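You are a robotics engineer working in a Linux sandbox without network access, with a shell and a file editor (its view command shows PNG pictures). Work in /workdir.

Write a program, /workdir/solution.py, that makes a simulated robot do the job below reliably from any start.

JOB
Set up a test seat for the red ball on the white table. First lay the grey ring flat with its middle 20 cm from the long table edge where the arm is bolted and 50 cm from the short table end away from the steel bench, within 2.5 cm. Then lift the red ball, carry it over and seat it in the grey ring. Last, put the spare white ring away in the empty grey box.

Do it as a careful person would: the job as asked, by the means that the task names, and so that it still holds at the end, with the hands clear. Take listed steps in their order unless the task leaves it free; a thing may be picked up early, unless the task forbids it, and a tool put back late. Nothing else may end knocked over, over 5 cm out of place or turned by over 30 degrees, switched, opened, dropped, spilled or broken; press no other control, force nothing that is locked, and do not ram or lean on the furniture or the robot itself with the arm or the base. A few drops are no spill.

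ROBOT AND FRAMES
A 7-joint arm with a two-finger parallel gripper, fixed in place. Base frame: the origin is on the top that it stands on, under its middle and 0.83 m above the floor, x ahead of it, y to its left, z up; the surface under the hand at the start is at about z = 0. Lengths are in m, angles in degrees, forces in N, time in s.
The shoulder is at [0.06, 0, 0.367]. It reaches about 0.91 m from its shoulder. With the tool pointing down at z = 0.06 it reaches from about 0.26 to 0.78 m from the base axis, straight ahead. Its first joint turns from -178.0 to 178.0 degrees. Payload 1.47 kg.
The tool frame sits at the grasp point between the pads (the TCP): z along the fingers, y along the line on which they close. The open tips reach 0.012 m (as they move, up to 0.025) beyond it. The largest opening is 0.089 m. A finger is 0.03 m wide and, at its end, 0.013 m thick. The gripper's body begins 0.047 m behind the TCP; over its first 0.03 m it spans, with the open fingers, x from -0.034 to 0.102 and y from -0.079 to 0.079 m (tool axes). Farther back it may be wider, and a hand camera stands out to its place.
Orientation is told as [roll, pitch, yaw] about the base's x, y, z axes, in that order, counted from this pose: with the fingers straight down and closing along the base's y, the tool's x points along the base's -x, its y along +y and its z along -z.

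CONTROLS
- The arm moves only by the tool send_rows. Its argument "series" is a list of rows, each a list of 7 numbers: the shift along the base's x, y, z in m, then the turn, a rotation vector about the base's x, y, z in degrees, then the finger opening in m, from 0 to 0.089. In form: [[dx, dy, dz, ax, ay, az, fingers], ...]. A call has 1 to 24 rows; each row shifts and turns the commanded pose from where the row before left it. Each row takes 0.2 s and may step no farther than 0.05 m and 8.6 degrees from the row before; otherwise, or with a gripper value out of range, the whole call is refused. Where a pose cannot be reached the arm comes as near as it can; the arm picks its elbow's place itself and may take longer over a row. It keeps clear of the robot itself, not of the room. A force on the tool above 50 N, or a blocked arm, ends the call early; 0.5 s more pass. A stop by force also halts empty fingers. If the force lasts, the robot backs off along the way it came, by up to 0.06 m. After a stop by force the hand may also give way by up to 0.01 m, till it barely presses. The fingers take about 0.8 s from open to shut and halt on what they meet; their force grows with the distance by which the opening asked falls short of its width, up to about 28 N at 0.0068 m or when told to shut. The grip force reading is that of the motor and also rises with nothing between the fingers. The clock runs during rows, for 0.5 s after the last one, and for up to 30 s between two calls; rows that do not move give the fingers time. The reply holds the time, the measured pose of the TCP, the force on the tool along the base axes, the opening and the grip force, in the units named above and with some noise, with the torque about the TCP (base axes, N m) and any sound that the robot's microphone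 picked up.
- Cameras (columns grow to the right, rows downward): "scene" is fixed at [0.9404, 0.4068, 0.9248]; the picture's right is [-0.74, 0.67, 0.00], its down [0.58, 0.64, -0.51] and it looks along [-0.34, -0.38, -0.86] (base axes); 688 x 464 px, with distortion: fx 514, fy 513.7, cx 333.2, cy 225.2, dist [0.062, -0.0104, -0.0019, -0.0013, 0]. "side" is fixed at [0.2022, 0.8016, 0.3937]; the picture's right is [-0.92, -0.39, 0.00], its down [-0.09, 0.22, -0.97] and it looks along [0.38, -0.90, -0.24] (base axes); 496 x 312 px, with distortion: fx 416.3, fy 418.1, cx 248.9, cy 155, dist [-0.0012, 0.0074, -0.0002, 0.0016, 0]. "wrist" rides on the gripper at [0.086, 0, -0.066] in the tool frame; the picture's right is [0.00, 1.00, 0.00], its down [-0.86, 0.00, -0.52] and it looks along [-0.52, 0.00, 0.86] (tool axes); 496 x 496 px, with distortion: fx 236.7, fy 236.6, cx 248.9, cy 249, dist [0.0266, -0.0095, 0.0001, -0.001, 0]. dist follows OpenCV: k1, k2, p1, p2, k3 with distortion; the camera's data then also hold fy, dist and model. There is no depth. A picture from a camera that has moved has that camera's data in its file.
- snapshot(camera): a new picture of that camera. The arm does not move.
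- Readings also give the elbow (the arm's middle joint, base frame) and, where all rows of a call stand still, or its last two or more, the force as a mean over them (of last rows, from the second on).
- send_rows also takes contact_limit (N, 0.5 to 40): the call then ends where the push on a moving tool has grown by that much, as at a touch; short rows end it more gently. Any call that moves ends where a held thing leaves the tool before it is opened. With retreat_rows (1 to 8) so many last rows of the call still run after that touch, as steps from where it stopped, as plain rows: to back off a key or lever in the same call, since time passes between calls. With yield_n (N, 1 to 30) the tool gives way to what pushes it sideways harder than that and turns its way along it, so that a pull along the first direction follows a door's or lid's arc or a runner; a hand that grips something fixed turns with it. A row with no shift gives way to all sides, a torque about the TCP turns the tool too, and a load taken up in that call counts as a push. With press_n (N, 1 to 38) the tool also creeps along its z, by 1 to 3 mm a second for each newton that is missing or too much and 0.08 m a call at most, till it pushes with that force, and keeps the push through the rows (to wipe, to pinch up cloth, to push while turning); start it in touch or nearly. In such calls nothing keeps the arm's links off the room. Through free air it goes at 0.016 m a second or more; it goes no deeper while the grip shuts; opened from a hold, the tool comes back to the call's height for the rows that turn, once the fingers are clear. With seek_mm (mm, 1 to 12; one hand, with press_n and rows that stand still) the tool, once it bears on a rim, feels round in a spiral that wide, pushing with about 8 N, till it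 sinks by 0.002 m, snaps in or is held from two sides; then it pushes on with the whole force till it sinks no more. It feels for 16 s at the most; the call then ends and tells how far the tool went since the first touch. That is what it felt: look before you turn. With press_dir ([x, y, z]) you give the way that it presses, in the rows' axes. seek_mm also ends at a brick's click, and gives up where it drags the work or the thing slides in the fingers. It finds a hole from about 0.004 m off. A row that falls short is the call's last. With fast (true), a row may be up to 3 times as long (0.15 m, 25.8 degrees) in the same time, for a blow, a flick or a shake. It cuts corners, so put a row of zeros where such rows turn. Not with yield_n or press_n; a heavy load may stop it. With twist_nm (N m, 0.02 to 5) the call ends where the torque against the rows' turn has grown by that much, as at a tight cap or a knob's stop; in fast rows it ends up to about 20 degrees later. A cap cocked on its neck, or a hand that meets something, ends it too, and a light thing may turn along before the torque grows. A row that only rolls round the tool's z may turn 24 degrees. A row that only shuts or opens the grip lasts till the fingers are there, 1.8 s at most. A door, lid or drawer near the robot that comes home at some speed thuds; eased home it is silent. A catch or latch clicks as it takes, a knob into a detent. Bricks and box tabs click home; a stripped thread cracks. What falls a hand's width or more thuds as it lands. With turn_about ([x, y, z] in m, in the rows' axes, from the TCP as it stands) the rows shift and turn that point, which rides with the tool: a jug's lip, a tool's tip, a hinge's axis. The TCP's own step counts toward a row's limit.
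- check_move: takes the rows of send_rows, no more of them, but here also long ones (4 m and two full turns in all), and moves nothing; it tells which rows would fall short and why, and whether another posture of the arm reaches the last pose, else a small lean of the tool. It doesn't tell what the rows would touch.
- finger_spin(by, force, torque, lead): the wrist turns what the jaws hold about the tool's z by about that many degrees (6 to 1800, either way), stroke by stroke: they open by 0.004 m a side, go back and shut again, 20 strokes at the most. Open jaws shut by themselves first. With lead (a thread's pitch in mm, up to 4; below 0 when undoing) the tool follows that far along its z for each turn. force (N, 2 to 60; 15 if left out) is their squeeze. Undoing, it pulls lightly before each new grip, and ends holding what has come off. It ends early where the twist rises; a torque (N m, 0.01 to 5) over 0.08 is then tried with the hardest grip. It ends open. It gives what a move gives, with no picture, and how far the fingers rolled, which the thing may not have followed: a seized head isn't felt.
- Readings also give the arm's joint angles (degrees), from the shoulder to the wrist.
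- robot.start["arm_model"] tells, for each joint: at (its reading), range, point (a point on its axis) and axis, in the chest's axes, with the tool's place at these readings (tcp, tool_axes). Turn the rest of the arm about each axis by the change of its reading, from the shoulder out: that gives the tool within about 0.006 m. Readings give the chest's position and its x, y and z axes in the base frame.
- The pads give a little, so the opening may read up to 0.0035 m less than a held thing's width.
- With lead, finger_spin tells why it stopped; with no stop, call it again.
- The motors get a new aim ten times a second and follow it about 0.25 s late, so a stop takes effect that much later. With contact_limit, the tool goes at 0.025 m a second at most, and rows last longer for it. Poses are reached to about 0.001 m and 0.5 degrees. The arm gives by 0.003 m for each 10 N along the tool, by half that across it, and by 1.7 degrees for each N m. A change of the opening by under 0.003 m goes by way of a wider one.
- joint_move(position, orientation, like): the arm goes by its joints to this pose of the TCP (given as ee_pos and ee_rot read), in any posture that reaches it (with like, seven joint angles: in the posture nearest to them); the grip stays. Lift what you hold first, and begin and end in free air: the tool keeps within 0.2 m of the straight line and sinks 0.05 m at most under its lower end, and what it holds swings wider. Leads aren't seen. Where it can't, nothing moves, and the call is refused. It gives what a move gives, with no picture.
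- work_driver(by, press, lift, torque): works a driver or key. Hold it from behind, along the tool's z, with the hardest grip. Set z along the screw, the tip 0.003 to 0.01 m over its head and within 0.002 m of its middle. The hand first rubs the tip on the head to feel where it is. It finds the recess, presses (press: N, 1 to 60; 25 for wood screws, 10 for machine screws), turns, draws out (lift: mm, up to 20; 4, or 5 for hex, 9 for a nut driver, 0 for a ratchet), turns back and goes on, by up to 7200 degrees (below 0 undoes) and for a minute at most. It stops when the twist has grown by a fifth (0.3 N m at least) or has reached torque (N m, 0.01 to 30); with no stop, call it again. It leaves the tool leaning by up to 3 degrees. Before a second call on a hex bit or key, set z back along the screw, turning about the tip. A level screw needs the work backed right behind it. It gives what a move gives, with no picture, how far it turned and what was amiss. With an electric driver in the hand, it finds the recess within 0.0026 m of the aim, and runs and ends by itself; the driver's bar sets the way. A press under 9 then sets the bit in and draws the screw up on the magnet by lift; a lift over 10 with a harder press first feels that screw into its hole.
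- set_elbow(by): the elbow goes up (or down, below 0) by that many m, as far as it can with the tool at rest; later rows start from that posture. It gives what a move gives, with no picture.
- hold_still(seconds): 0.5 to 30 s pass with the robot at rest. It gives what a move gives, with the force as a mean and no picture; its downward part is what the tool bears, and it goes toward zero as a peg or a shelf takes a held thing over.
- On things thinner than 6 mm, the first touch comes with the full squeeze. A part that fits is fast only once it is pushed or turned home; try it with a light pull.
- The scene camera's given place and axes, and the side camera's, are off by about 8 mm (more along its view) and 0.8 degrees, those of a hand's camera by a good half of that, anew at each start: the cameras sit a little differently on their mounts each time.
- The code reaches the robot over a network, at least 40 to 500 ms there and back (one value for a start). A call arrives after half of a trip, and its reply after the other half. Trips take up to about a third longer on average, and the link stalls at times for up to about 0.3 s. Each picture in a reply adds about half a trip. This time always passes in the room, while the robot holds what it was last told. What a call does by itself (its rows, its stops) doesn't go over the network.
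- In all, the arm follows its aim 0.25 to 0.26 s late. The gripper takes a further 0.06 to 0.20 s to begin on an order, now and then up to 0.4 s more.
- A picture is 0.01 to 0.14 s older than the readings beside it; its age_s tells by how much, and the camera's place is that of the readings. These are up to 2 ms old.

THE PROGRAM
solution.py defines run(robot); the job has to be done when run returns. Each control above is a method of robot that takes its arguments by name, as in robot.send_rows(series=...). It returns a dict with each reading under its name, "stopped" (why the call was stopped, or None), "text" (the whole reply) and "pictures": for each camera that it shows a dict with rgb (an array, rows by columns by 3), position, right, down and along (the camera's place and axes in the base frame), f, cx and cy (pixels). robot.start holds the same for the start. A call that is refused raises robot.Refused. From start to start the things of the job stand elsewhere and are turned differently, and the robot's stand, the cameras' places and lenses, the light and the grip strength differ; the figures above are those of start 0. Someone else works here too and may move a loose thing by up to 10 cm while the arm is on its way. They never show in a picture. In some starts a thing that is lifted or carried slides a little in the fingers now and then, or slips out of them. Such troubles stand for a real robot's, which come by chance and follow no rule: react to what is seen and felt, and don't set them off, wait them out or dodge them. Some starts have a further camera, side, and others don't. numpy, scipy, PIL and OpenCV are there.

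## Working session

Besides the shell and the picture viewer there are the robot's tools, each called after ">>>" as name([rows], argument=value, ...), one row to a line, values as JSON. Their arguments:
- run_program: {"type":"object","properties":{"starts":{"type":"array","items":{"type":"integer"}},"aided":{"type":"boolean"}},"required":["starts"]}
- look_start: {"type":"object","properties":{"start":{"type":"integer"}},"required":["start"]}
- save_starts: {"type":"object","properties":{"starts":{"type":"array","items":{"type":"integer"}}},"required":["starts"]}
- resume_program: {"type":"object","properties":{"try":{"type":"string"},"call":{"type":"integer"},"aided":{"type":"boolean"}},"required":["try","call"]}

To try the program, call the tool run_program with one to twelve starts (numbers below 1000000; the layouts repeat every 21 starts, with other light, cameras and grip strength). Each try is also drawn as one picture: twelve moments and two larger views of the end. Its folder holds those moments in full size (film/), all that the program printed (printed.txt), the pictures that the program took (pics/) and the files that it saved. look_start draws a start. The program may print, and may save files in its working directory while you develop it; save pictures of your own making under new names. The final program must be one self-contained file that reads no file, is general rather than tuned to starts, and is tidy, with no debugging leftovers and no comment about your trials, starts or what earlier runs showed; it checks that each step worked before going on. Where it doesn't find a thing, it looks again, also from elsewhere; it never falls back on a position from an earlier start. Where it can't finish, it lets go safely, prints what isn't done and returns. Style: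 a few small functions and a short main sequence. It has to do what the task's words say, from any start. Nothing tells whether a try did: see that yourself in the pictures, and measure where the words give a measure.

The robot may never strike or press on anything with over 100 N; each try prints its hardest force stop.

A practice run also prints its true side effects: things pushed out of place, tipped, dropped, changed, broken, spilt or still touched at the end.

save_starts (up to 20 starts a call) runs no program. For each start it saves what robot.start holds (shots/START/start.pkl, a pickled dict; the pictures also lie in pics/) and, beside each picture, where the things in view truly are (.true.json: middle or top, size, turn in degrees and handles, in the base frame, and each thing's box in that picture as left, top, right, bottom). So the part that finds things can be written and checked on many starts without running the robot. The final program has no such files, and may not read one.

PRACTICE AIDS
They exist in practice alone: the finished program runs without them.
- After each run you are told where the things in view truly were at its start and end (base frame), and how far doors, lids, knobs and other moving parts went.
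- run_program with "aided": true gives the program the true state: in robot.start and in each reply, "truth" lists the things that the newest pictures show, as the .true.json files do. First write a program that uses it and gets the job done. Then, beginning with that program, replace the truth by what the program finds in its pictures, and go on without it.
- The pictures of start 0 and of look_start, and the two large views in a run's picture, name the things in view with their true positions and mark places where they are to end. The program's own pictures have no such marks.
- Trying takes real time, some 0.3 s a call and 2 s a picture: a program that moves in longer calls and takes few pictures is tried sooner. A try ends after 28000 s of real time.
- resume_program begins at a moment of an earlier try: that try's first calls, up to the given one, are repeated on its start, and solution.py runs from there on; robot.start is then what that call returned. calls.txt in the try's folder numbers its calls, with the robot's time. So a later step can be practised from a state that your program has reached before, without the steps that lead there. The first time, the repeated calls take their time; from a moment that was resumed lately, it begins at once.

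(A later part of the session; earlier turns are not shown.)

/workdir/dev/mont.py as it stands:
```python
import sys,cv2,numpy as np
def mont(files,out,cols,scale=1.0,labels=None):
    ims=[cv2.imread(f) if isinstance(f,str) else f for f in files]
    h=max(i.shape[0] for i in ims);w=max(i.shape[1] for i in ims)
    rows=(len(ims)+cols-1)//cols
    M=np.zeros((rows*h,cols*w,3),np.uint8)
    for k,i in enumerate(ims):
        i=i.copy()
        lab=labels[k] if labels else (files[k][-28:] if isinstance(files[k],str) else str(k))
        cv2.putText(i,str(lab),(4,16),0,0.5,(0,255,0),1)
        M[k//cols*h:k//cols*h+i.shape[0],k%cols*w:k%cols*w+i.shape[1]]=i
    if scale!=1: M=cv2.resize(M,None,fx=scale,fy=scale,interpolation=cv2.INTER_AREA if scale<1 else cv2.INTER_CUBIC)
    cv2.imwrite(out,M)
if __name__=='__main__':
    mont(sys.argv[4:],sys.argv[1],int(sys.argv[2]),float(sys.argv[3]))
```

View /workdir/dev/m0.png

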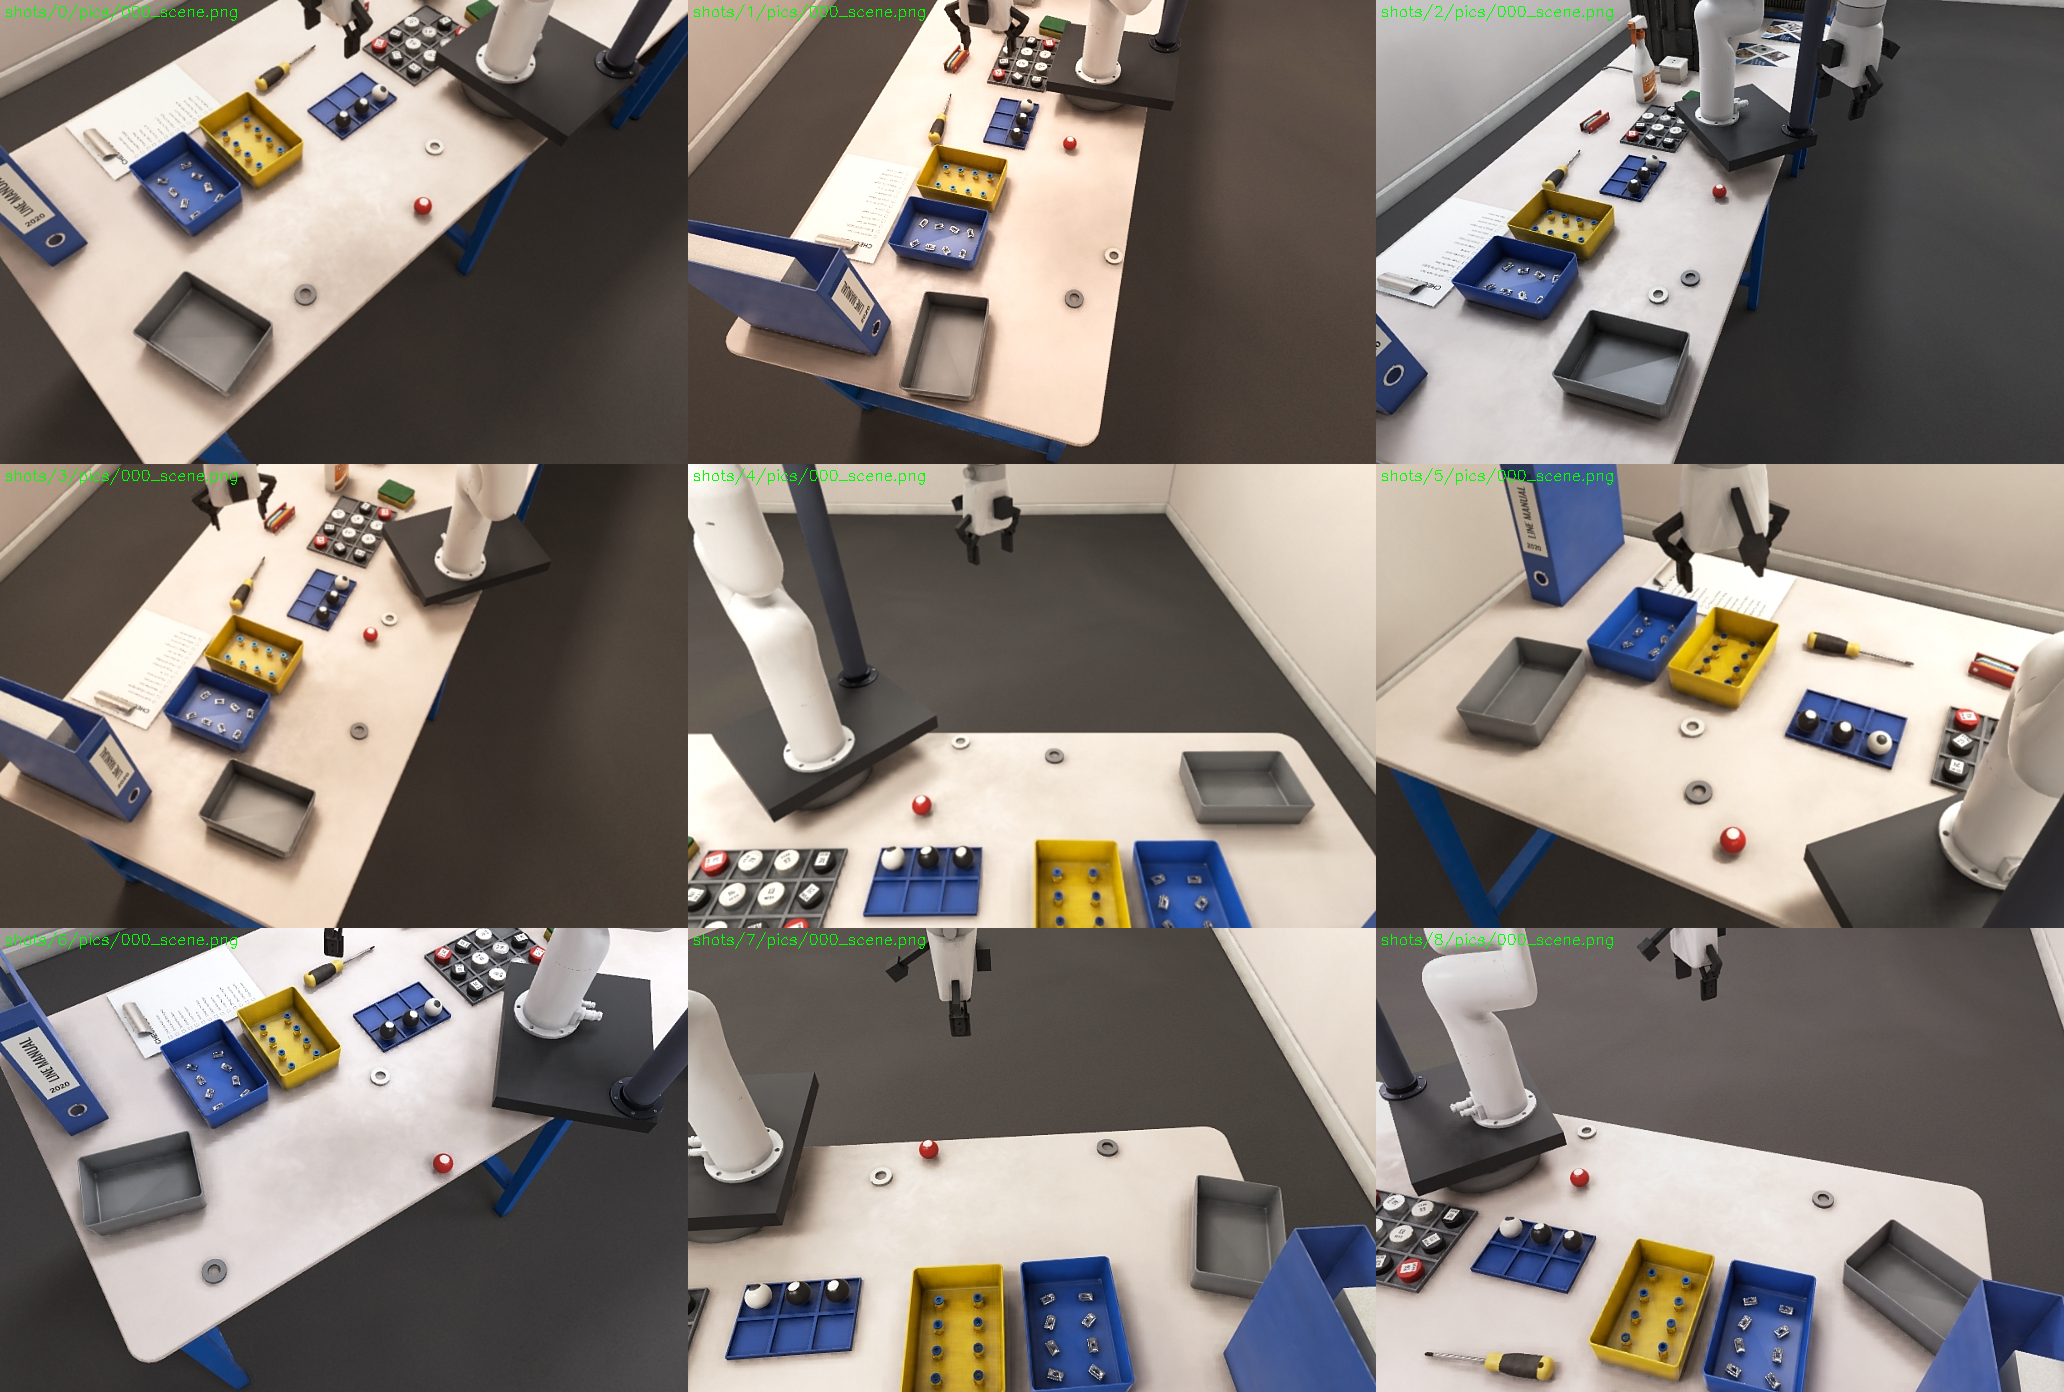

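View /workdir/dev/m1.png

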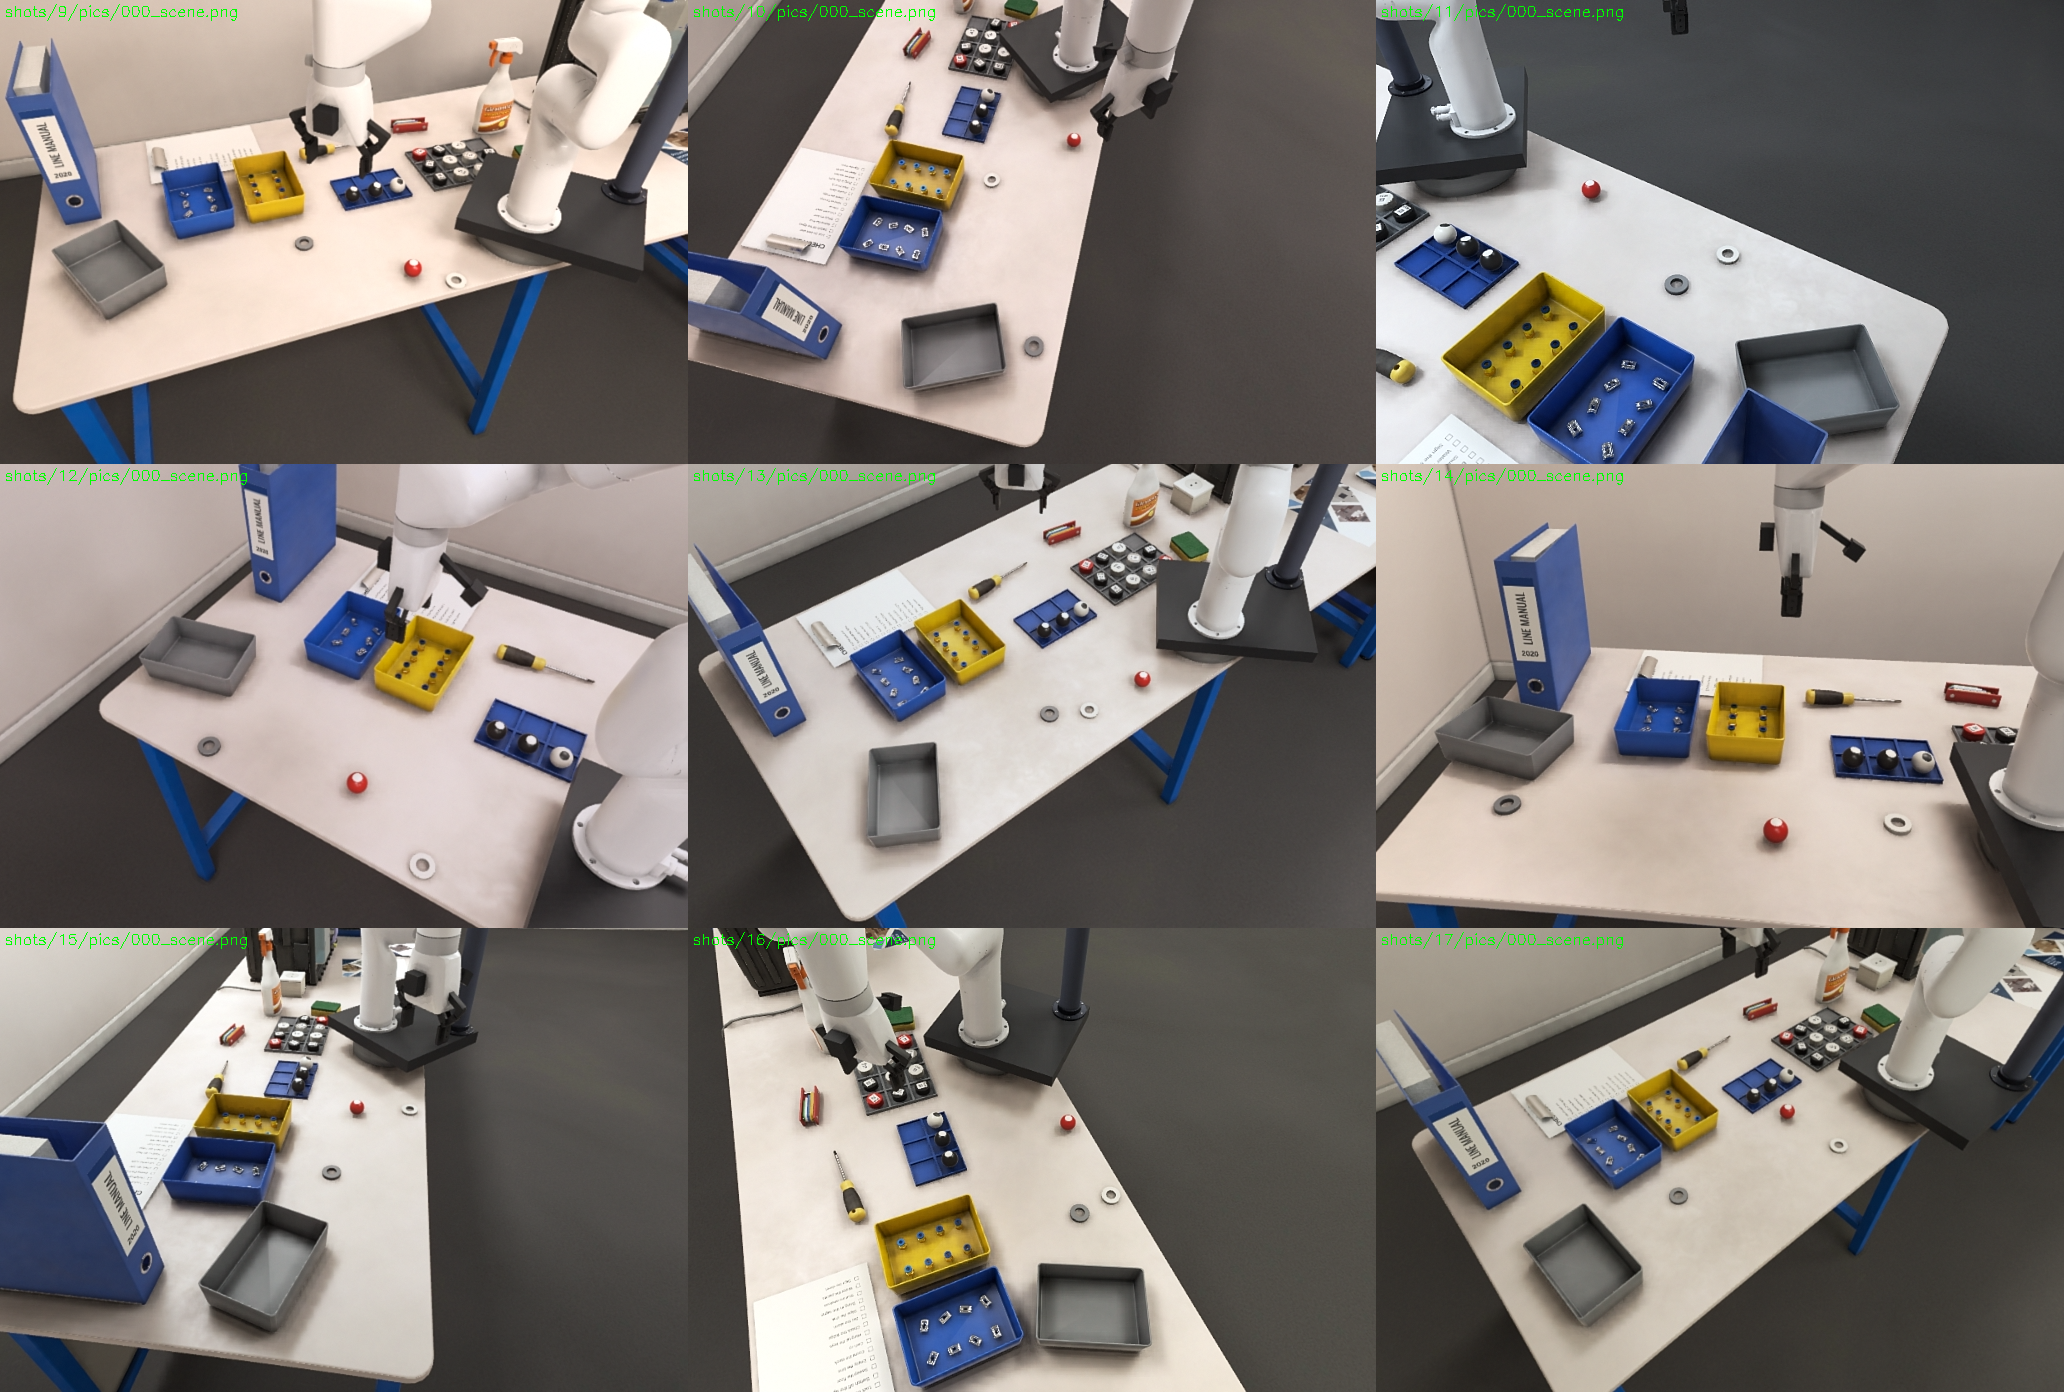

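```bash
cd /workdir; python3 dev/mont.py dev/m0.png 4 1 shots/{0,1,2,3,4,5,6,7,8,9,10,11}/pics/000_wrist.png
python3 dev/mont.py dev/m1.png 4 1 shots/{0,1,2,3,4,5,6,7,8,9,10,11,12,13,14,15}/pics/000_side.png
python3 - <<'E'
import pickle
for i in range(0,40,2):
    s=pickle.load(open(f'shots/{i}/start.pkl','rb'))
    w=s['pictures']['wrist'];c=s['pictures']['scene']
    print(i,s['joint angles'],w['f'],w['cx'],w['cy'],w['rgb'].shape,c['f'],s['chest position'],s['width'])
E
```

```text
0 [-59.8, -13.5, 38.6, 128.4, 9.4, 62.6, 153.7] 236.7 248.9 249.0 (496, 496, 3) 514.0 [0.0, -0.0001, 0.3669] 0.0889
2 [89.5, -7.8, 5.8, 124.6, 0.9, 63.2, -85.1] 236.7 248.9 249.0 (496, 496, 3) 442.7 [0.0, 0.0001, 0.367] 0.0888
4 [83.6, -2.2, 7.6, 113.5, 0.3, 68.7, -88.9] 236.7 248.9 249.0 (496, 496, 3) 474.7 [-0.0001, 0.0001, 0.367] 0.0889
6 [88.8, -34.4, -68.9, 131.3, -35.0, 66.9, -140.8] 236.7 248.9 249.0 (496, 496, 3) 557.9 [0.0001, 0.0001, 0.367] 0.0888
8 [-103.7, -53.6, 68.1, 126.2, 48.7, 83.8, 125.0] 236.7 248.9 249.0 (496, 496, 3) 552.6 [0.0001, 0.0, 0.3671] 0.0886
10 [-42.7, -6.1, 16.2, 120.4, 1.9, 65.4, 152.6] 236.7 248.9 249.0 (496, 496, 3) 444.7 [0.0, -0.0, 0.3669] 0.0889
12 [-59.1, -8.0, 42.3, 132.9, 6.7, 53.2, 158.9] 236.7 248.9 249.0 (496, 496, 3) 529.5 [0.0, 0.0, 0.367] 0.0886
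14 [-41.6, -7.1, 7.0, 130.2, 1.0, 56.8, 144.7] 236.7 248.9 249.0 (496, 496, 3) 575.1 [0.0, -0.0001, 0.3671] 0.0887
16 [-95.8, 55.9, 113.9, 130.4, -49.6, 83.8, -140.2] 236.7 248.9 249.0 (496, 496, 3) 471.2 [0.0003, -0.0, 0.367] 0.0889
18 [-100.5, -47.1, 63.3, 120.9, 41.0, 86.2, 129.7] 236.7 248.9 249.0 (496, 496, 3) 526.7 [0.0001, 0.0002, 0.3671] 0.0891
20 [-102.4, -50.5, 67.3, 125.6, 45.9, 82.7, 126.7] 236.7 248.9 249.0 (496, 496, 3) 631.4 [0.0, 0.0, 0.3672] 0.0888
22 [-107.1, -51.1, 72.8, 130.0, 49.8, 76.8, 121.6] 236.7 248.9 249.0 (496, 496, 3) 631.4 [-0.0001, 0.0001, 0.367] 0.0887
24 [-52.5, -9.9, 22.2, 121.1, 4.0, 68.2, 147.9] 236.7 248.9 249.0 (496, 496, 3) 544.7 [-0.0, -0.0001, 0.367] 0.0888
26 [46.6, 0.1, 5.9, 124.1, 0.0, 55.8, -127.5] 236.7 248.9 249.0 (496, 496, 3) 631.4 [-0.0001, -0.0001, 0.3671] 0.0887
28 [89.1, -32.4, -69.6, 132.3, -33.8, 64.6, -141.0] 236.7 248.9 249.0 (496, 496, 3) 473.2 [0.0001, 0.0001, 0.367] 0.089
30 [-30.5, -4.2, 5.6, 126.8, 0.5, 57.3, 154.8] 236.7 248.9 249.0 (496, 496, 3) 495.0 [0.0, 0.0, 0.367] 0.0886
32 [76.8, -33.5, -70.3, 132.8, -35.2, 64.5, -153.1] 236.7 248.9 249.0 (496, 496, 3) 565.0 [-0.0001, -0.0001, 0.3671] 0.0887
34 [-56.0, -14.8, 27.0, 124.2, 7.1, 69.2, 147.6] 236.7 248.9 249.0 (496, 496, 3) 631.4 [-0.0001, -0.0001, 0.3671] 0.0887
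36 [73.2, -31.4, -41.3, 135.9, -21.4, 70.0, -136.0] 236.7 248.9 249.0 (496, 496, 3) 616.9 [-0.0001, 0.0, 0.3671] 0.0889
38 [-57.4, -24.3, 4.3, 147.2, 2.1, 57.0, 125.4] 236.7 248.9 249.0 (496, 496, 3) 556.3 [0.0001, 0.0001, 0.3671] 0.0887
```

View /workdir/dev/m0.png

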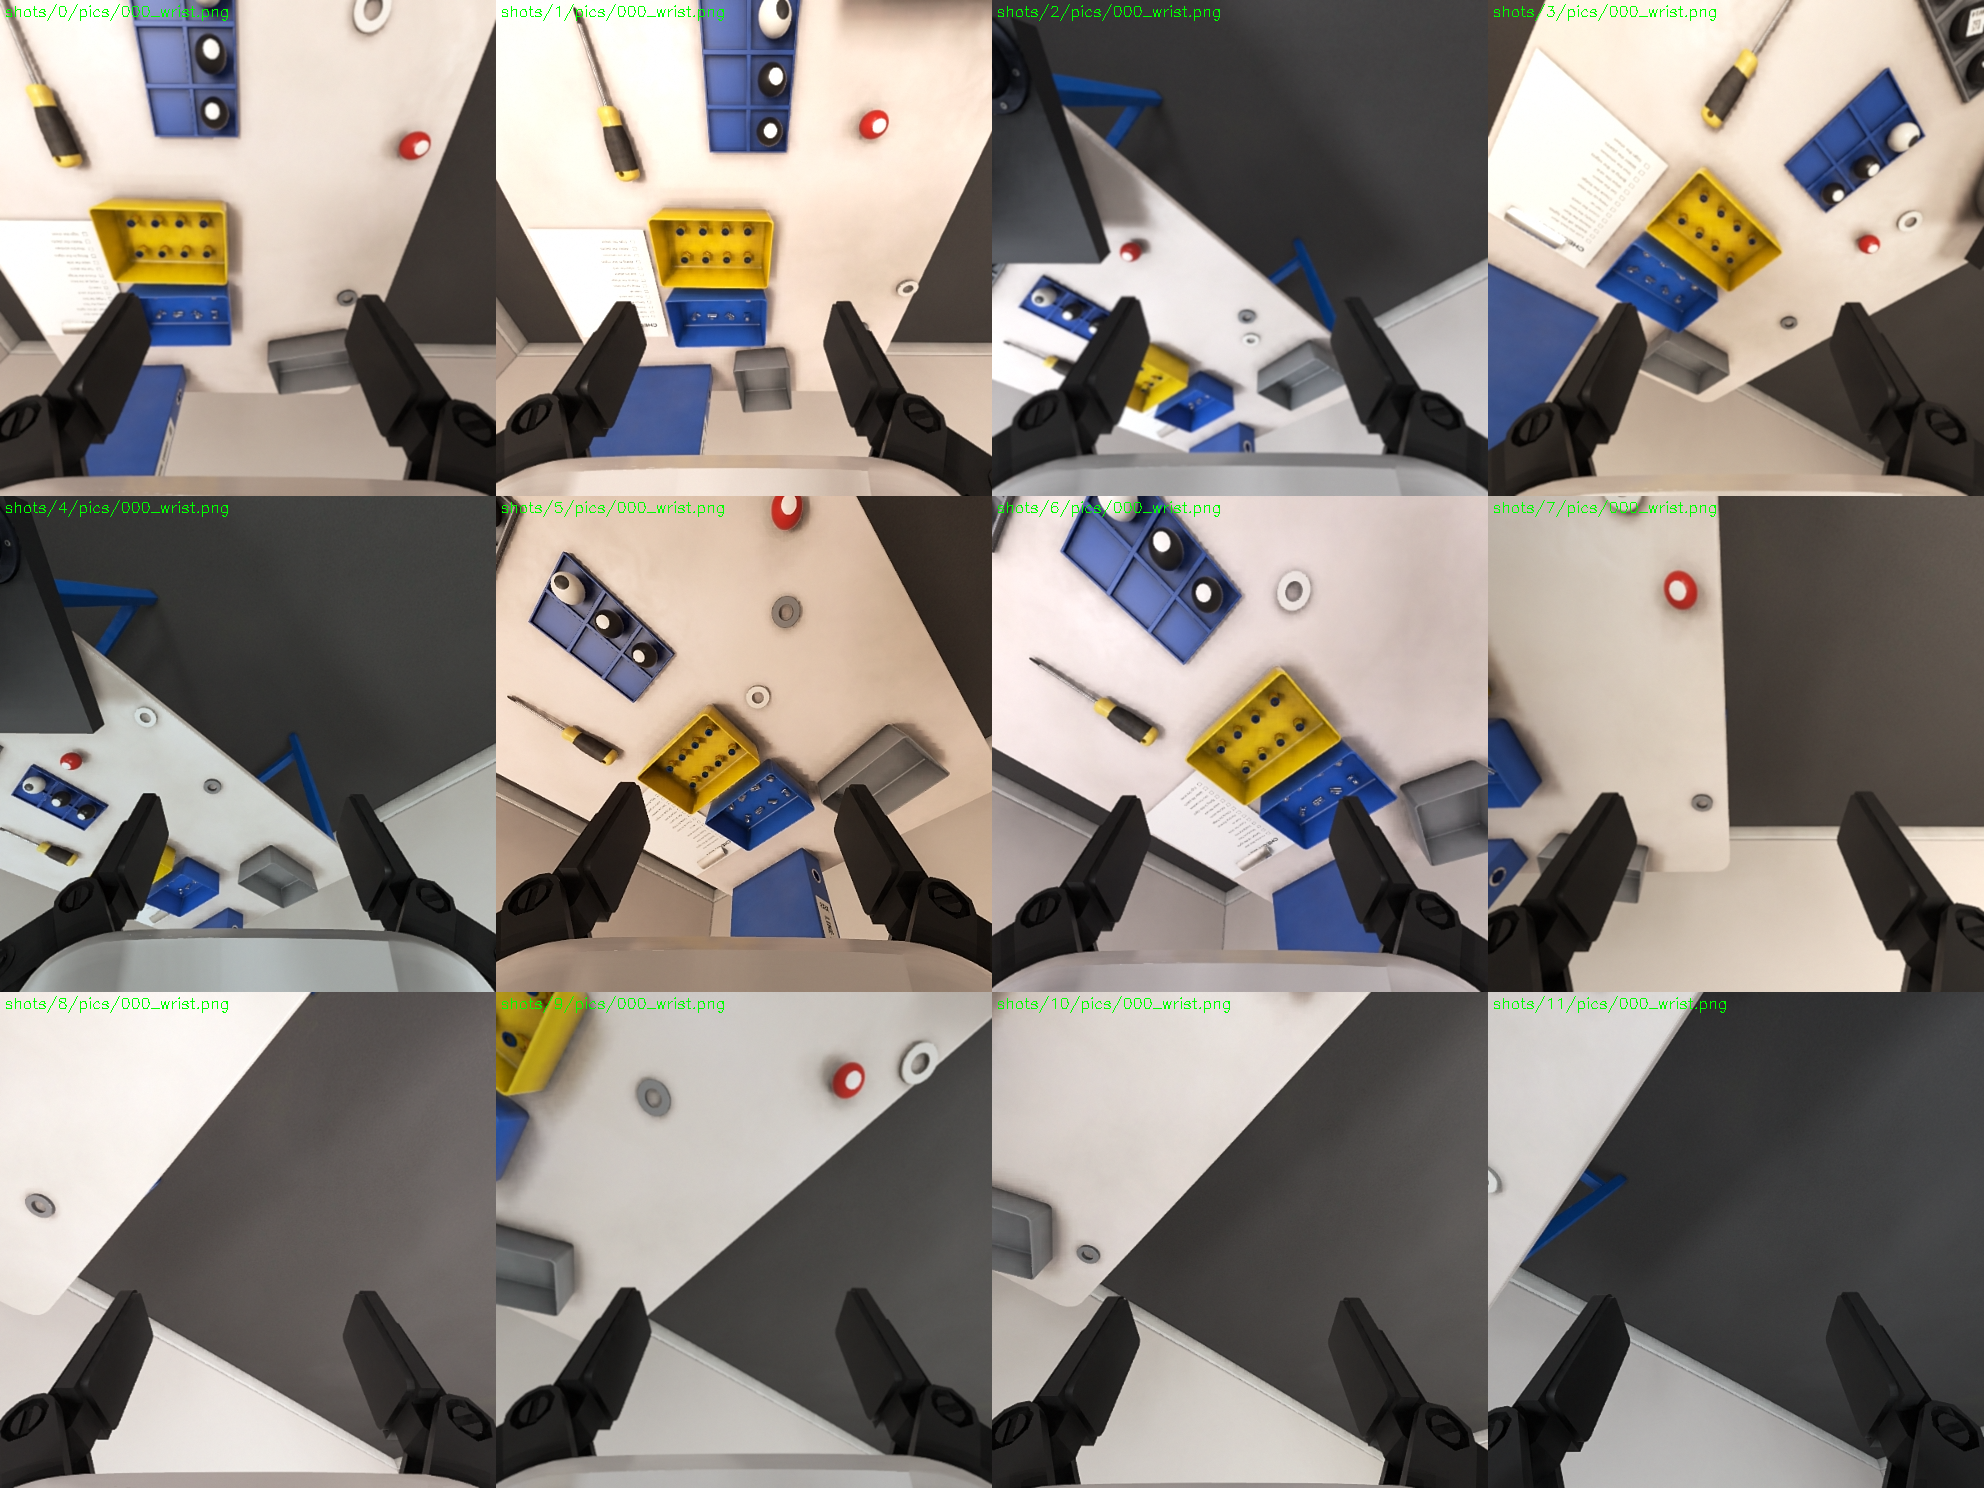

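View /workdir/dev/m1.png

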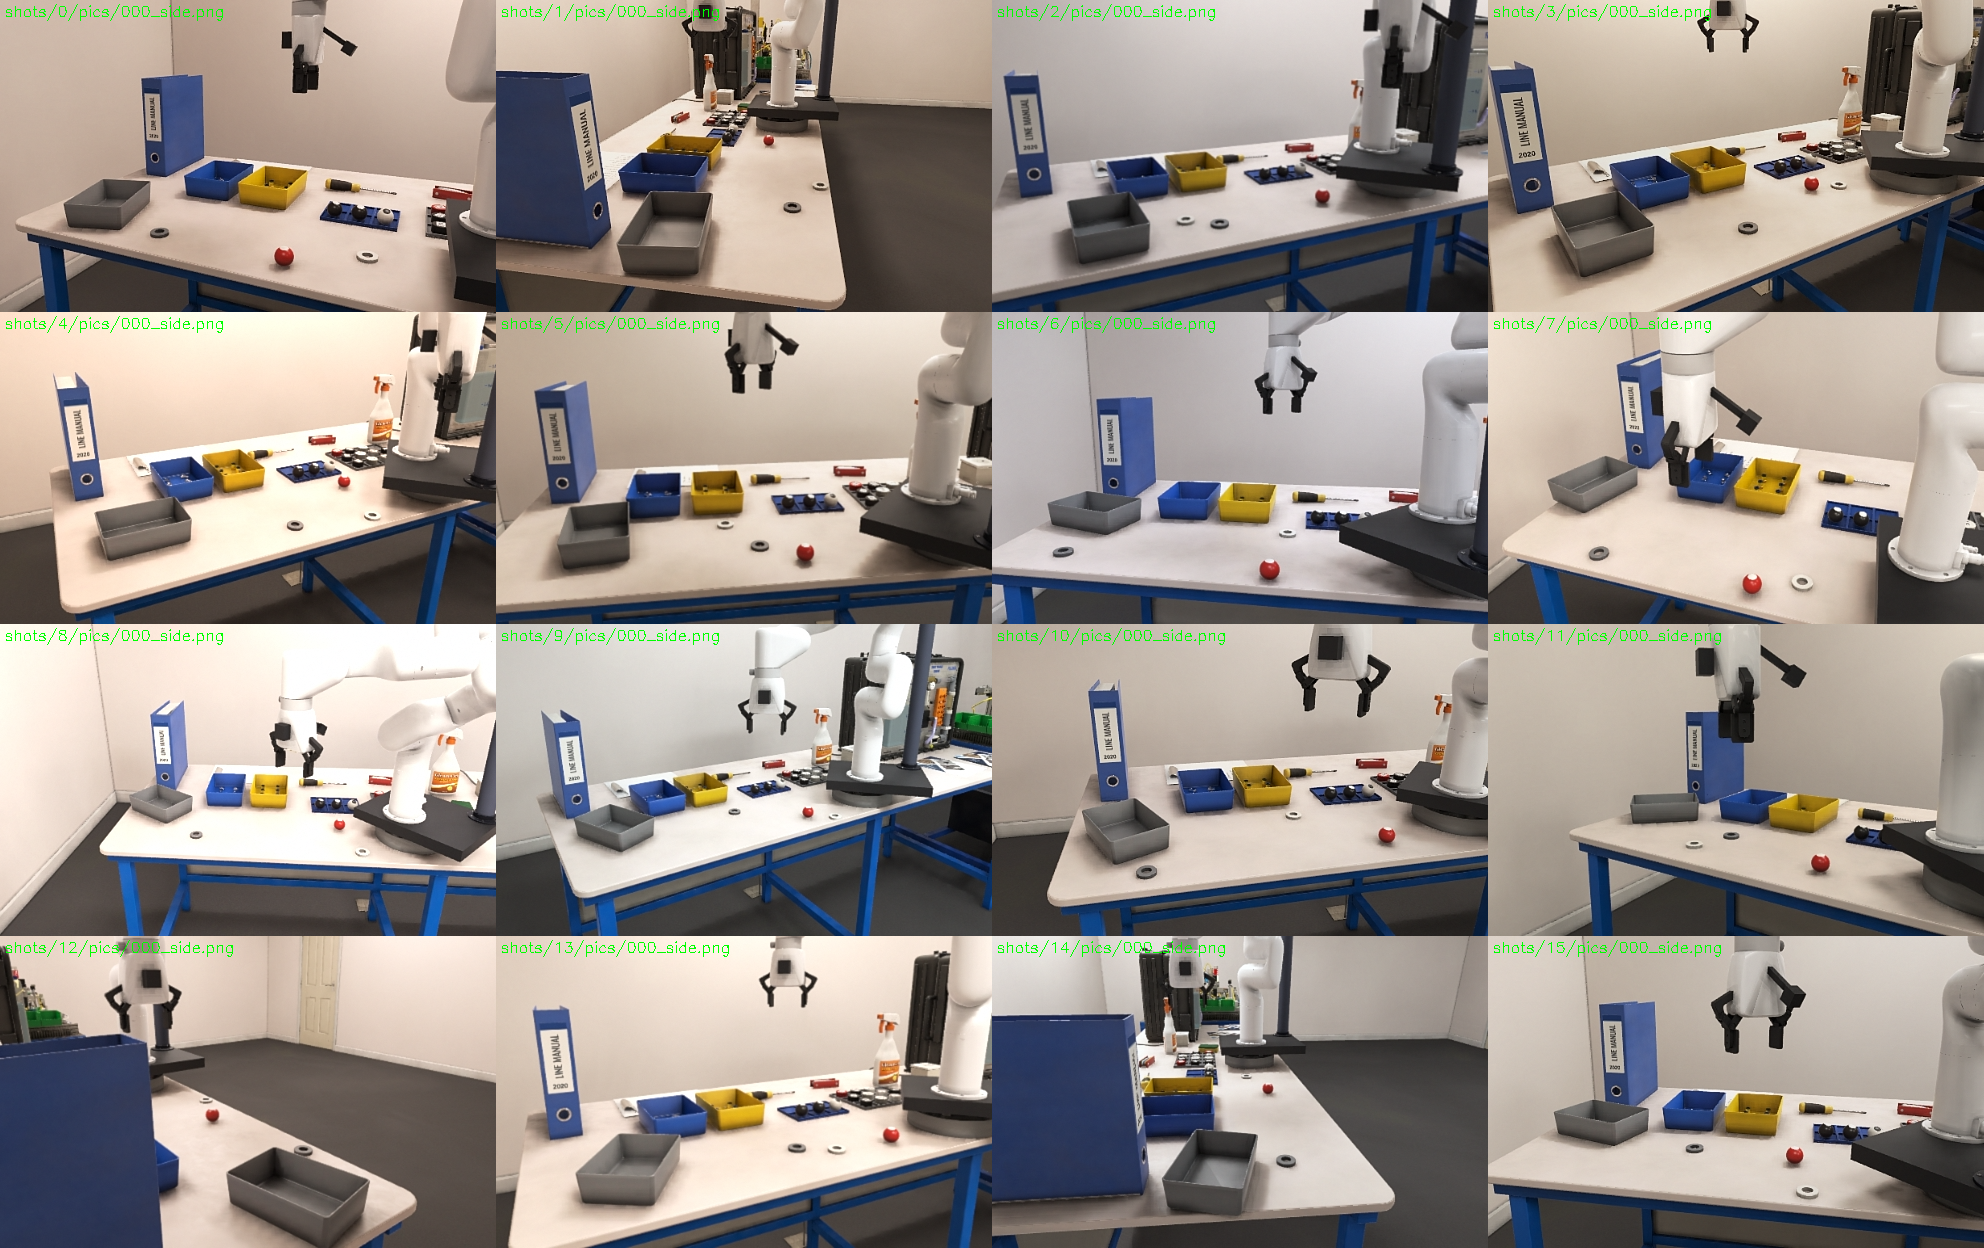

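>>> look_start(start=9)

```text
clock: 0.0
ee_pos: [0.3393, -0.3097, 0.3102]
ee_rot: [0.0, 0.0, 0.0]
force: [0.3, -0.5, 0.4]
ft_torque: [0.0, 0.0, 0.04]
width: 0.089
gripper_force: 0.0
joint angles: [-52.3, -8.9, 4.1, 129.5, 0.7, 59.4, 131.4]
elbow: [0.0693, -0.0044, 0.6621]
chest position: [0.0, 0.0, 0.3671]
chest axes: [[1.0, 0.0, 0.0], [0.0, 1.0, 0.0], [0.0, 0.0, 1.0]]
pictures: runs/003_start9/pics/000_scene.png, runs/003_start9/pics/000_wrist.png, runs/003_start9/pics/000_side.png
```

View /workdir/runs/003_start9/pics/000_scene.png

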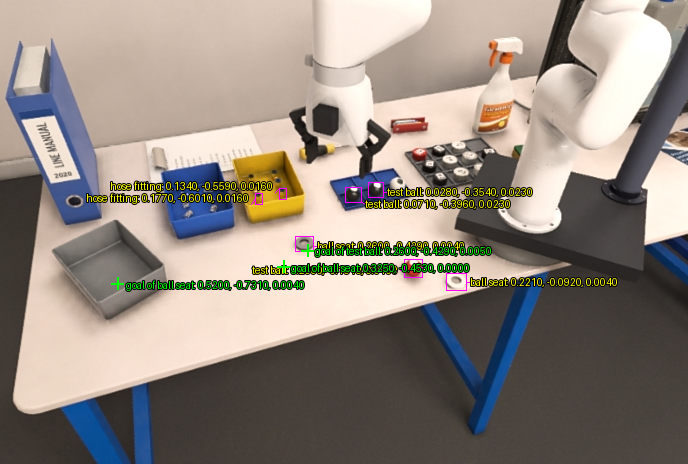

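```bash
cd /workdir; cat > dev/lib.py <<'E'
import pickle,json,numpy as np,cv2
def load(i): return pickle.load(open(f'/workdir/shots/{i}/start.pkl','rb'))
def truth(i):
    T={}
    for c in ('scene','wrist','side'):
        try: th=json.load(open(f'/workdir/shots/{i}/pics/000_{c}.true.json'))['things']
        except FileNotFoundError: continue
        for t in th: T[(t['name'],tuple(t.get('centre',t.get('top'))))]=t
    out={}
    for (n,c),t in T.items():
        if n=='grey ball seat': out['grey']=np.array(c)
    for (n,c),t in T.items():
        if n=='ball seat' and np.hypot(*(np.array(c)-out['grey'])[:2])>0.01: out['white']=np.array(c)
        if n=='test ball' and c[2]<0.021: out['ball']=np.array(c)
        if n=='spare box': out['box']=np.array(c); out['boxyaw']=t['yaw']
        if 'table' in n:
            a=np.radians(t['yaw']+180); u=np.array([np.cos(a),np.sin(a),0]); v=np.array([-u[1],u[0],0])
            out['u']=u;out['v']=v;out['goal']=np.array(c)+.23*u-.07*v; out['corner']=out['goal']+.5*u+.2*v
    return out
def project(p,P):
    P=np.asarray(P,float); d=P-p['position']
    z=d@p['along']; x=d@p['right']/z; y=d@p['down']/z
    k1,k2,p1,p2,k3=p['dist']; r=x*x+y*y; g=1+k1*r+k2*r*r+k3*r**3
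    return np.stack([p['cx']+p['f']*(x*g+2*p1*x*y+p2*(r+2*x*x)),p['cy']+p['fy']*(y*g+p1*(r+2*y*y)+2*p2*x*y)],-1),z
def ortho(p,x0,x1,y0,y1,res,z=0):
    X,Y=np.meshgrid(np.arange(x0,x1,res),np.arange(y1,y0,-res))
    uv,d=project(p,np.stack([X,Y,0*X+z],-1)); uv[d<0.02]=-1
    return cv2.remap(p['rgb'],uv.astype(np.float32),None,cv2.INTER_LINEAR)
E
cat > dev/t1.py <<'E'
from lib import *
from mont import mont
ims=[]
for i in [0,3,4,6,8,9,13,14]:
    s=load(i);t=truth(i)
    im=ortho(s['pictures']['scene'],-.3,.5,-.4,.4,.0016,z=0.1)[:,:,::-1].copy()
    for k in np.arange(-.3,.5,.1):
        cv2.line(im,(int((k+.3)/.0016),0),(int((k+.3)/.0016),500),(0,200,0),1); cv2.line(im,(0,int((k+.4)/.0016)),(500,int((k+.4)/.0016)),(0,200,0),1)
    ims.append(im)
mont(ims,'m0.png',4)
for i in range(21):
    t=truth(i); f=lambda p:np.round([(p-t['corner'])@t['u'],(p-t['corner'])@t['v']],3)
    print(i,'goal',t['goal'].round(3)[:2],'base',f(np.zeros(3)),'grey',f(t['grey']),'white',f(t['white']),'ball',f(t['ball']),'box',f(t['box']))
E
cd dev; python3 t1.py
```

```text
0 goal [ 0.6  -0.04] base [-1.1  -0.16] grey [-0.379 -0.084] white [-0.824 -0.152] ball [-0.68 -0.06] box [-0.198 -0.139]
1 goal [ 0.5  -0.04] base [-1.   -0.16] grey [-0.285 -0.094] white [-0.414 -0.024] ball [-0.728 -0.191] box [-0.111 -0.323]
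2 goal [0.417 0.361] base [-1.05 -0.16] grey [-0.486 -0.098] white [-0.421 -0.146] ball [-0.775 -0.123] box [-0.248 -0.132]
3 goal [ 0.29  -0.417] base [-1.   -0.11] grey [-0.456 -0.124] white [-0.792 -0.183] ball [-0.712 -0.204] box [-0.19  -0.233]
4 goal [0.452 0.325] base [-1.05 -0.11] grey [-0.549 -0.079] white [-0.758 -0.035] ball [-0.811 -0.225] box [-0.195 -0.189]
5 goal [0.452 0.325] base [-1.05 -0.11] grey [-0.609 -0.142] white [-0.541 -0.262] ball [-0.694 -0.074] box [-0.248 -0.203]
6 goal [0.417 0.29 ] base [-1.   -0.11] grey [-0.173 -0.076] white [-0.647 -0.261] ball [-0.624 -0.025] box [-0.141 -0.279]
7 goal [ 0.45 -0.09] base [-0.95 -0.11] grey [-0.243 -0.048] white [-0.681 -0.092] ball [-0.592 -0.042] box [-0.071 -0.288]
8 goal [ 0.325 -0.382] base [-1.   -0.16] grey [-0.299 -0.109] white [-0.828 -0.044] ball [-0.775 -0.191] box [-0.133 -0.286]
9 goal [ 0.325 -0.452] base [-1.05 -0.11] grey [-0.562 -0.23 ] white [-0.828 -0.019] ball [-0.753 -0.069] box [-0.165 -0.259]
10 goal [ 0.325 -0.382] base [-1.   -0.16] grey [-0.189 -0.053] white [-0.577 -0.256] ball [-0.744 -0.073] box [-0.143 -0.211]
11 goal [ 0.325 -0.382] base [-1.   -0.16] grey [-0.423 -0.198] white [-0.386 -0.09 ] ball [-0.705 -0.097] box [-0.139 -0.262]
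12 goal [ 0.5  -0.04] base [-1.   -0.16] grey [-0.265 -0.043] white [-0.707 -0.033] ball [-0.548 -0.106] box [-0.117 -0.205]
13 goal [ 0.325 -0.452] base [-1.05 -0.11] grey [-0.579 -0.145] white [-0.656 -0.097] ball [-0.806 -0.083] box [-0.212 -0.155]
14 goal [ 0.5  -0.04] base [-1.   -0.16] grey [-0.151 -0.18 ] white [-0.774 -0.197] ball [-0.584 -0.146] box [-0.095 -0.332]
15 goal [0.417 0.29 ] base [-1.   -0.11] grey [-0.414 -0.207] white [-0.675 -0.039] ball [-0.647 -0.175] box [-0.149 -0.279]
16 goal [0.452 0.325] base [-1.05 -0.11] grey [-0.495 -0.119] white [-0.509 -0.036] ball [-0.719 -0.044] box [-0.301 -0.194]
17 goal [ 0.55 -0.09] base [-1.05 -0.11] grey [-0.395 -0.232] white [-0.773 -0.1  ] ball [-0.75  -0.249] box [-0.155 -0.209]
18 goal [ 0.55 -0.09] base [-1.05 -0.11] grey [-0.318 -0.261] white [-0.516 -0.037] ball [-0.843 -0.18 ] box [-0.13  -0.199]
19 goal [ 0.325 -0.382] base [-1.   -0.16] grey [-0.415 -0.126] white [-0.412 -0.198] ball [-0.768 -0.097] box [-0.106 -0.187]
20 goal [ 0.55 -0.04] base [-1.05 -0.16] grey [-0.549 -0.021] white [-0.429 -0.228] ball [-0.787 -0.113] box [-0.179 -0.244]
```

View /workdir/dev/m0.png

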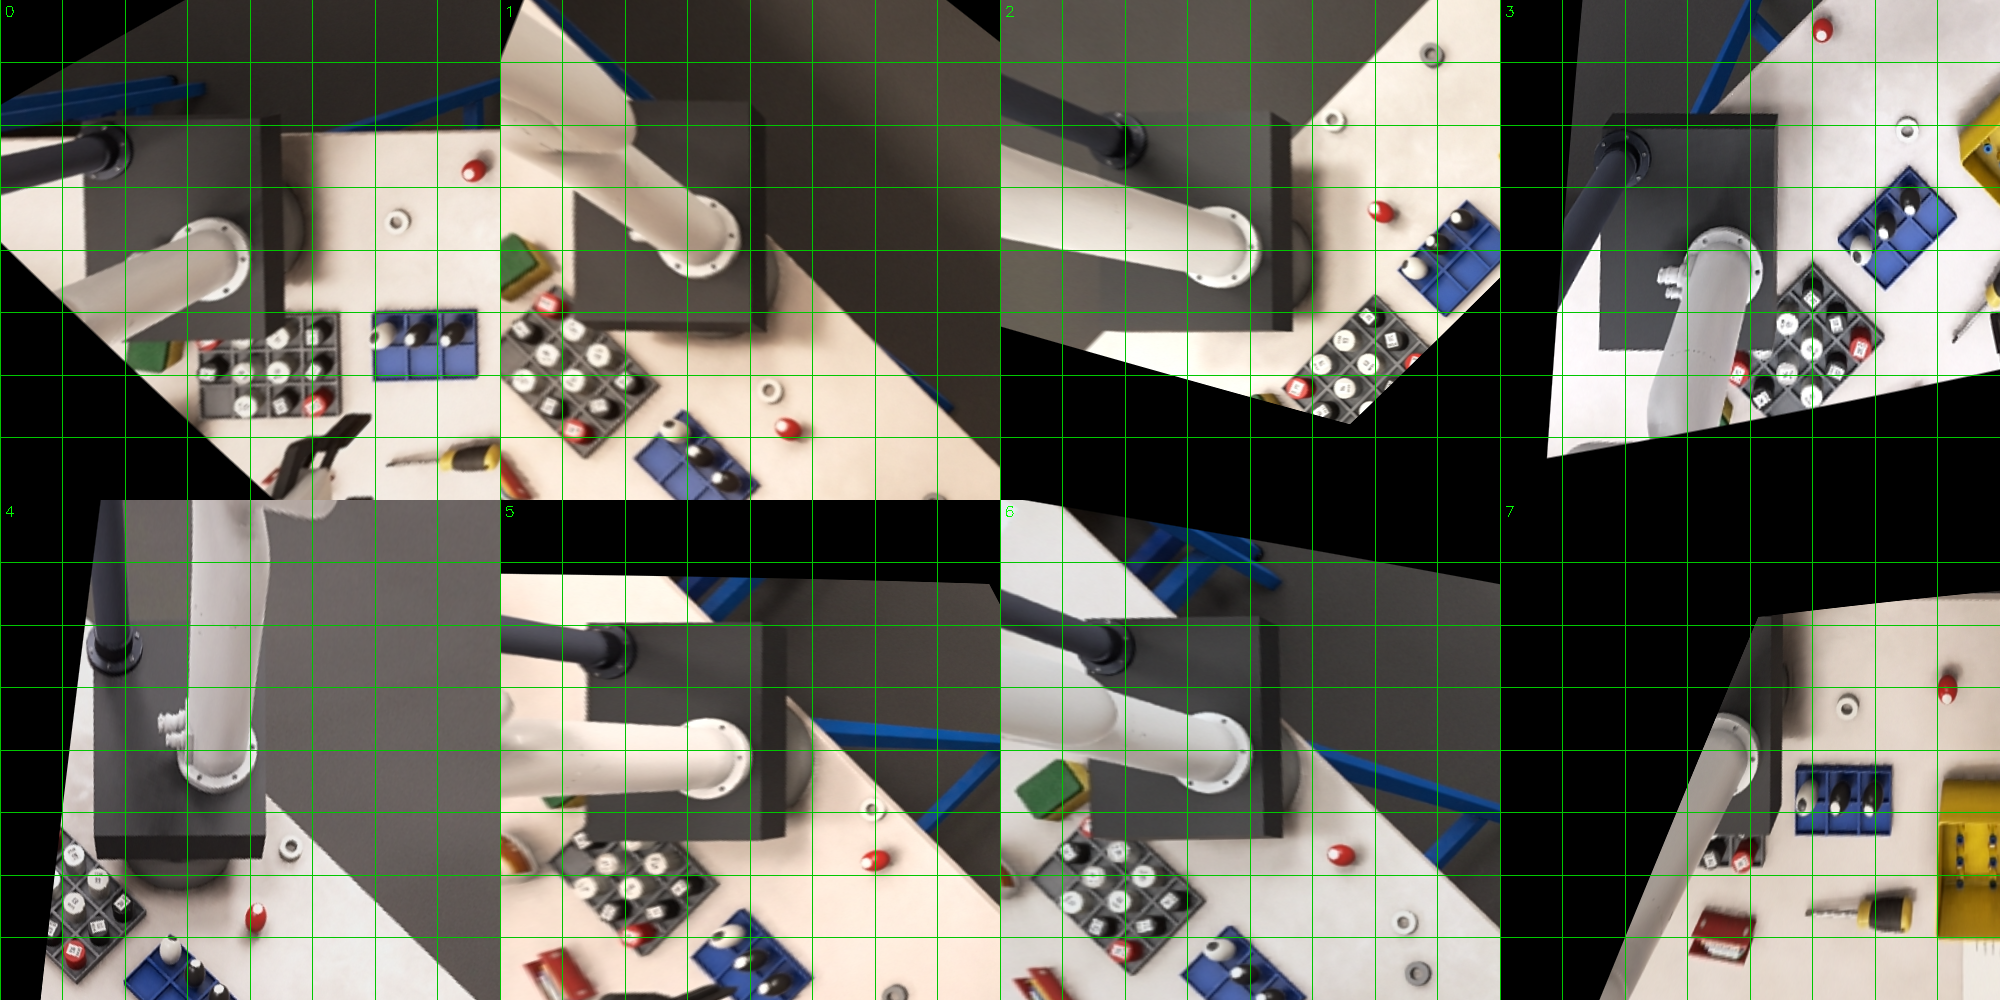

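```bash
cd /workdir; cat > solution.py <<'E'
import numpy as np, pickle, time
from scipy.spatial.transform import Rotation as Rot
DOWN=np.diag([-1.,1,-1])
def orient(yaw,tilt):
    return Rot.from_euler('ZY',[yaw,-tilt],degrees=True).as_matrix()@np.diag([1.,-1,-1])
def rpy(R): return Rot.from_matrix(R@DOWN.T).as_euler('xyz',degrees=True).tolist()
def cur(r): return np.array(r['ee_pos']),Rot.from_euler('xyz',r['ee_rot'],degrees=True).as_matrix()@DOWN
def rows(r,p,R,w,long=False):
    p0,R0=cur(r); d=np.array(p)-p0; a=Rot.from_matrix(R@R0.T).as_rotvec(degrees=True)
    n=1 if long else int(max(np.linalg.norm(d)/.045,np.linalg.norm(a)/8))+1
    return [[*(d/n).tolist(),*(a/n).tolist(),w]]*n
def run(robot):
    shots=[]
    def go(r,p,R,w):
        s=rows(r,p,R,w)
        for k in range(0,len(s),24): r=robot.send_rows(series=s[k:k+24])
        print('GO',np.round(p,3),r['text'],list(r.get('pictures',{})))
        return r
    def snap(c,tag):
        x=robot.snapshot(camera=c); shots.append((tag,x)); return x
    r=robot.joint_move(position=[0.45,0,0.33],orientation=rpy(orient(0,0)),like=[0,-10,0,125,0,60,0])
    print(r['text'],r.keys())
    x=snap('wrist','home'); print(x['text'],x.keys())
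    for p,yaw,tilt in [([.204,-.04,.025],-15,0),([.204,-.04,.025],-15,-10),([.204,-.04,.025],-15,-20),([.168,.221,.03],60,0),([.168,.221,.03],45,-15),([.137,-.181,.03],-70,0),([.137,-.181,.03],-80,-15),([.88,0,.04],0,35),([.89,0,.04],0,35),([.90,0,.04],0,35),([.83,0,.025],0,20),([.84,0,.025],0,20),([.2,0,.03],90,0),([.17,0,.03],0,-10)]:
        c=robot.check_move(series=rows(r,p,orient(yaw,tilt),.06,True)); print('CHECK',p,yaw,tilt,{k:v for k,v in c.items()})
    r=go(r,[.45,0,.42],orient(0,31),.089); snap('wrist','a')
    r=go(r,[.72,0,.42],orient(0,40),.089); snap('wrist','b')
    r=go(r,[.72,0,.42],orient(0,40),.0); snap('wrist','b0')
    r=go(r,[.45,0,.33],orient(30,0),.06)
    for yaw,w in [(23,.06),(113,.06),(113,.089),(113,.042)]:
        r=go(r,[.33,.48,.22],orient(yaw,0),w); r=robot.hold_still(seconds=1); snap('side',f's{yaw}_{w}')
    snap('wrist','x')
    pickle.dump(shots,open('shots.pkl','wb'))
E
```

```text
(no output)
```

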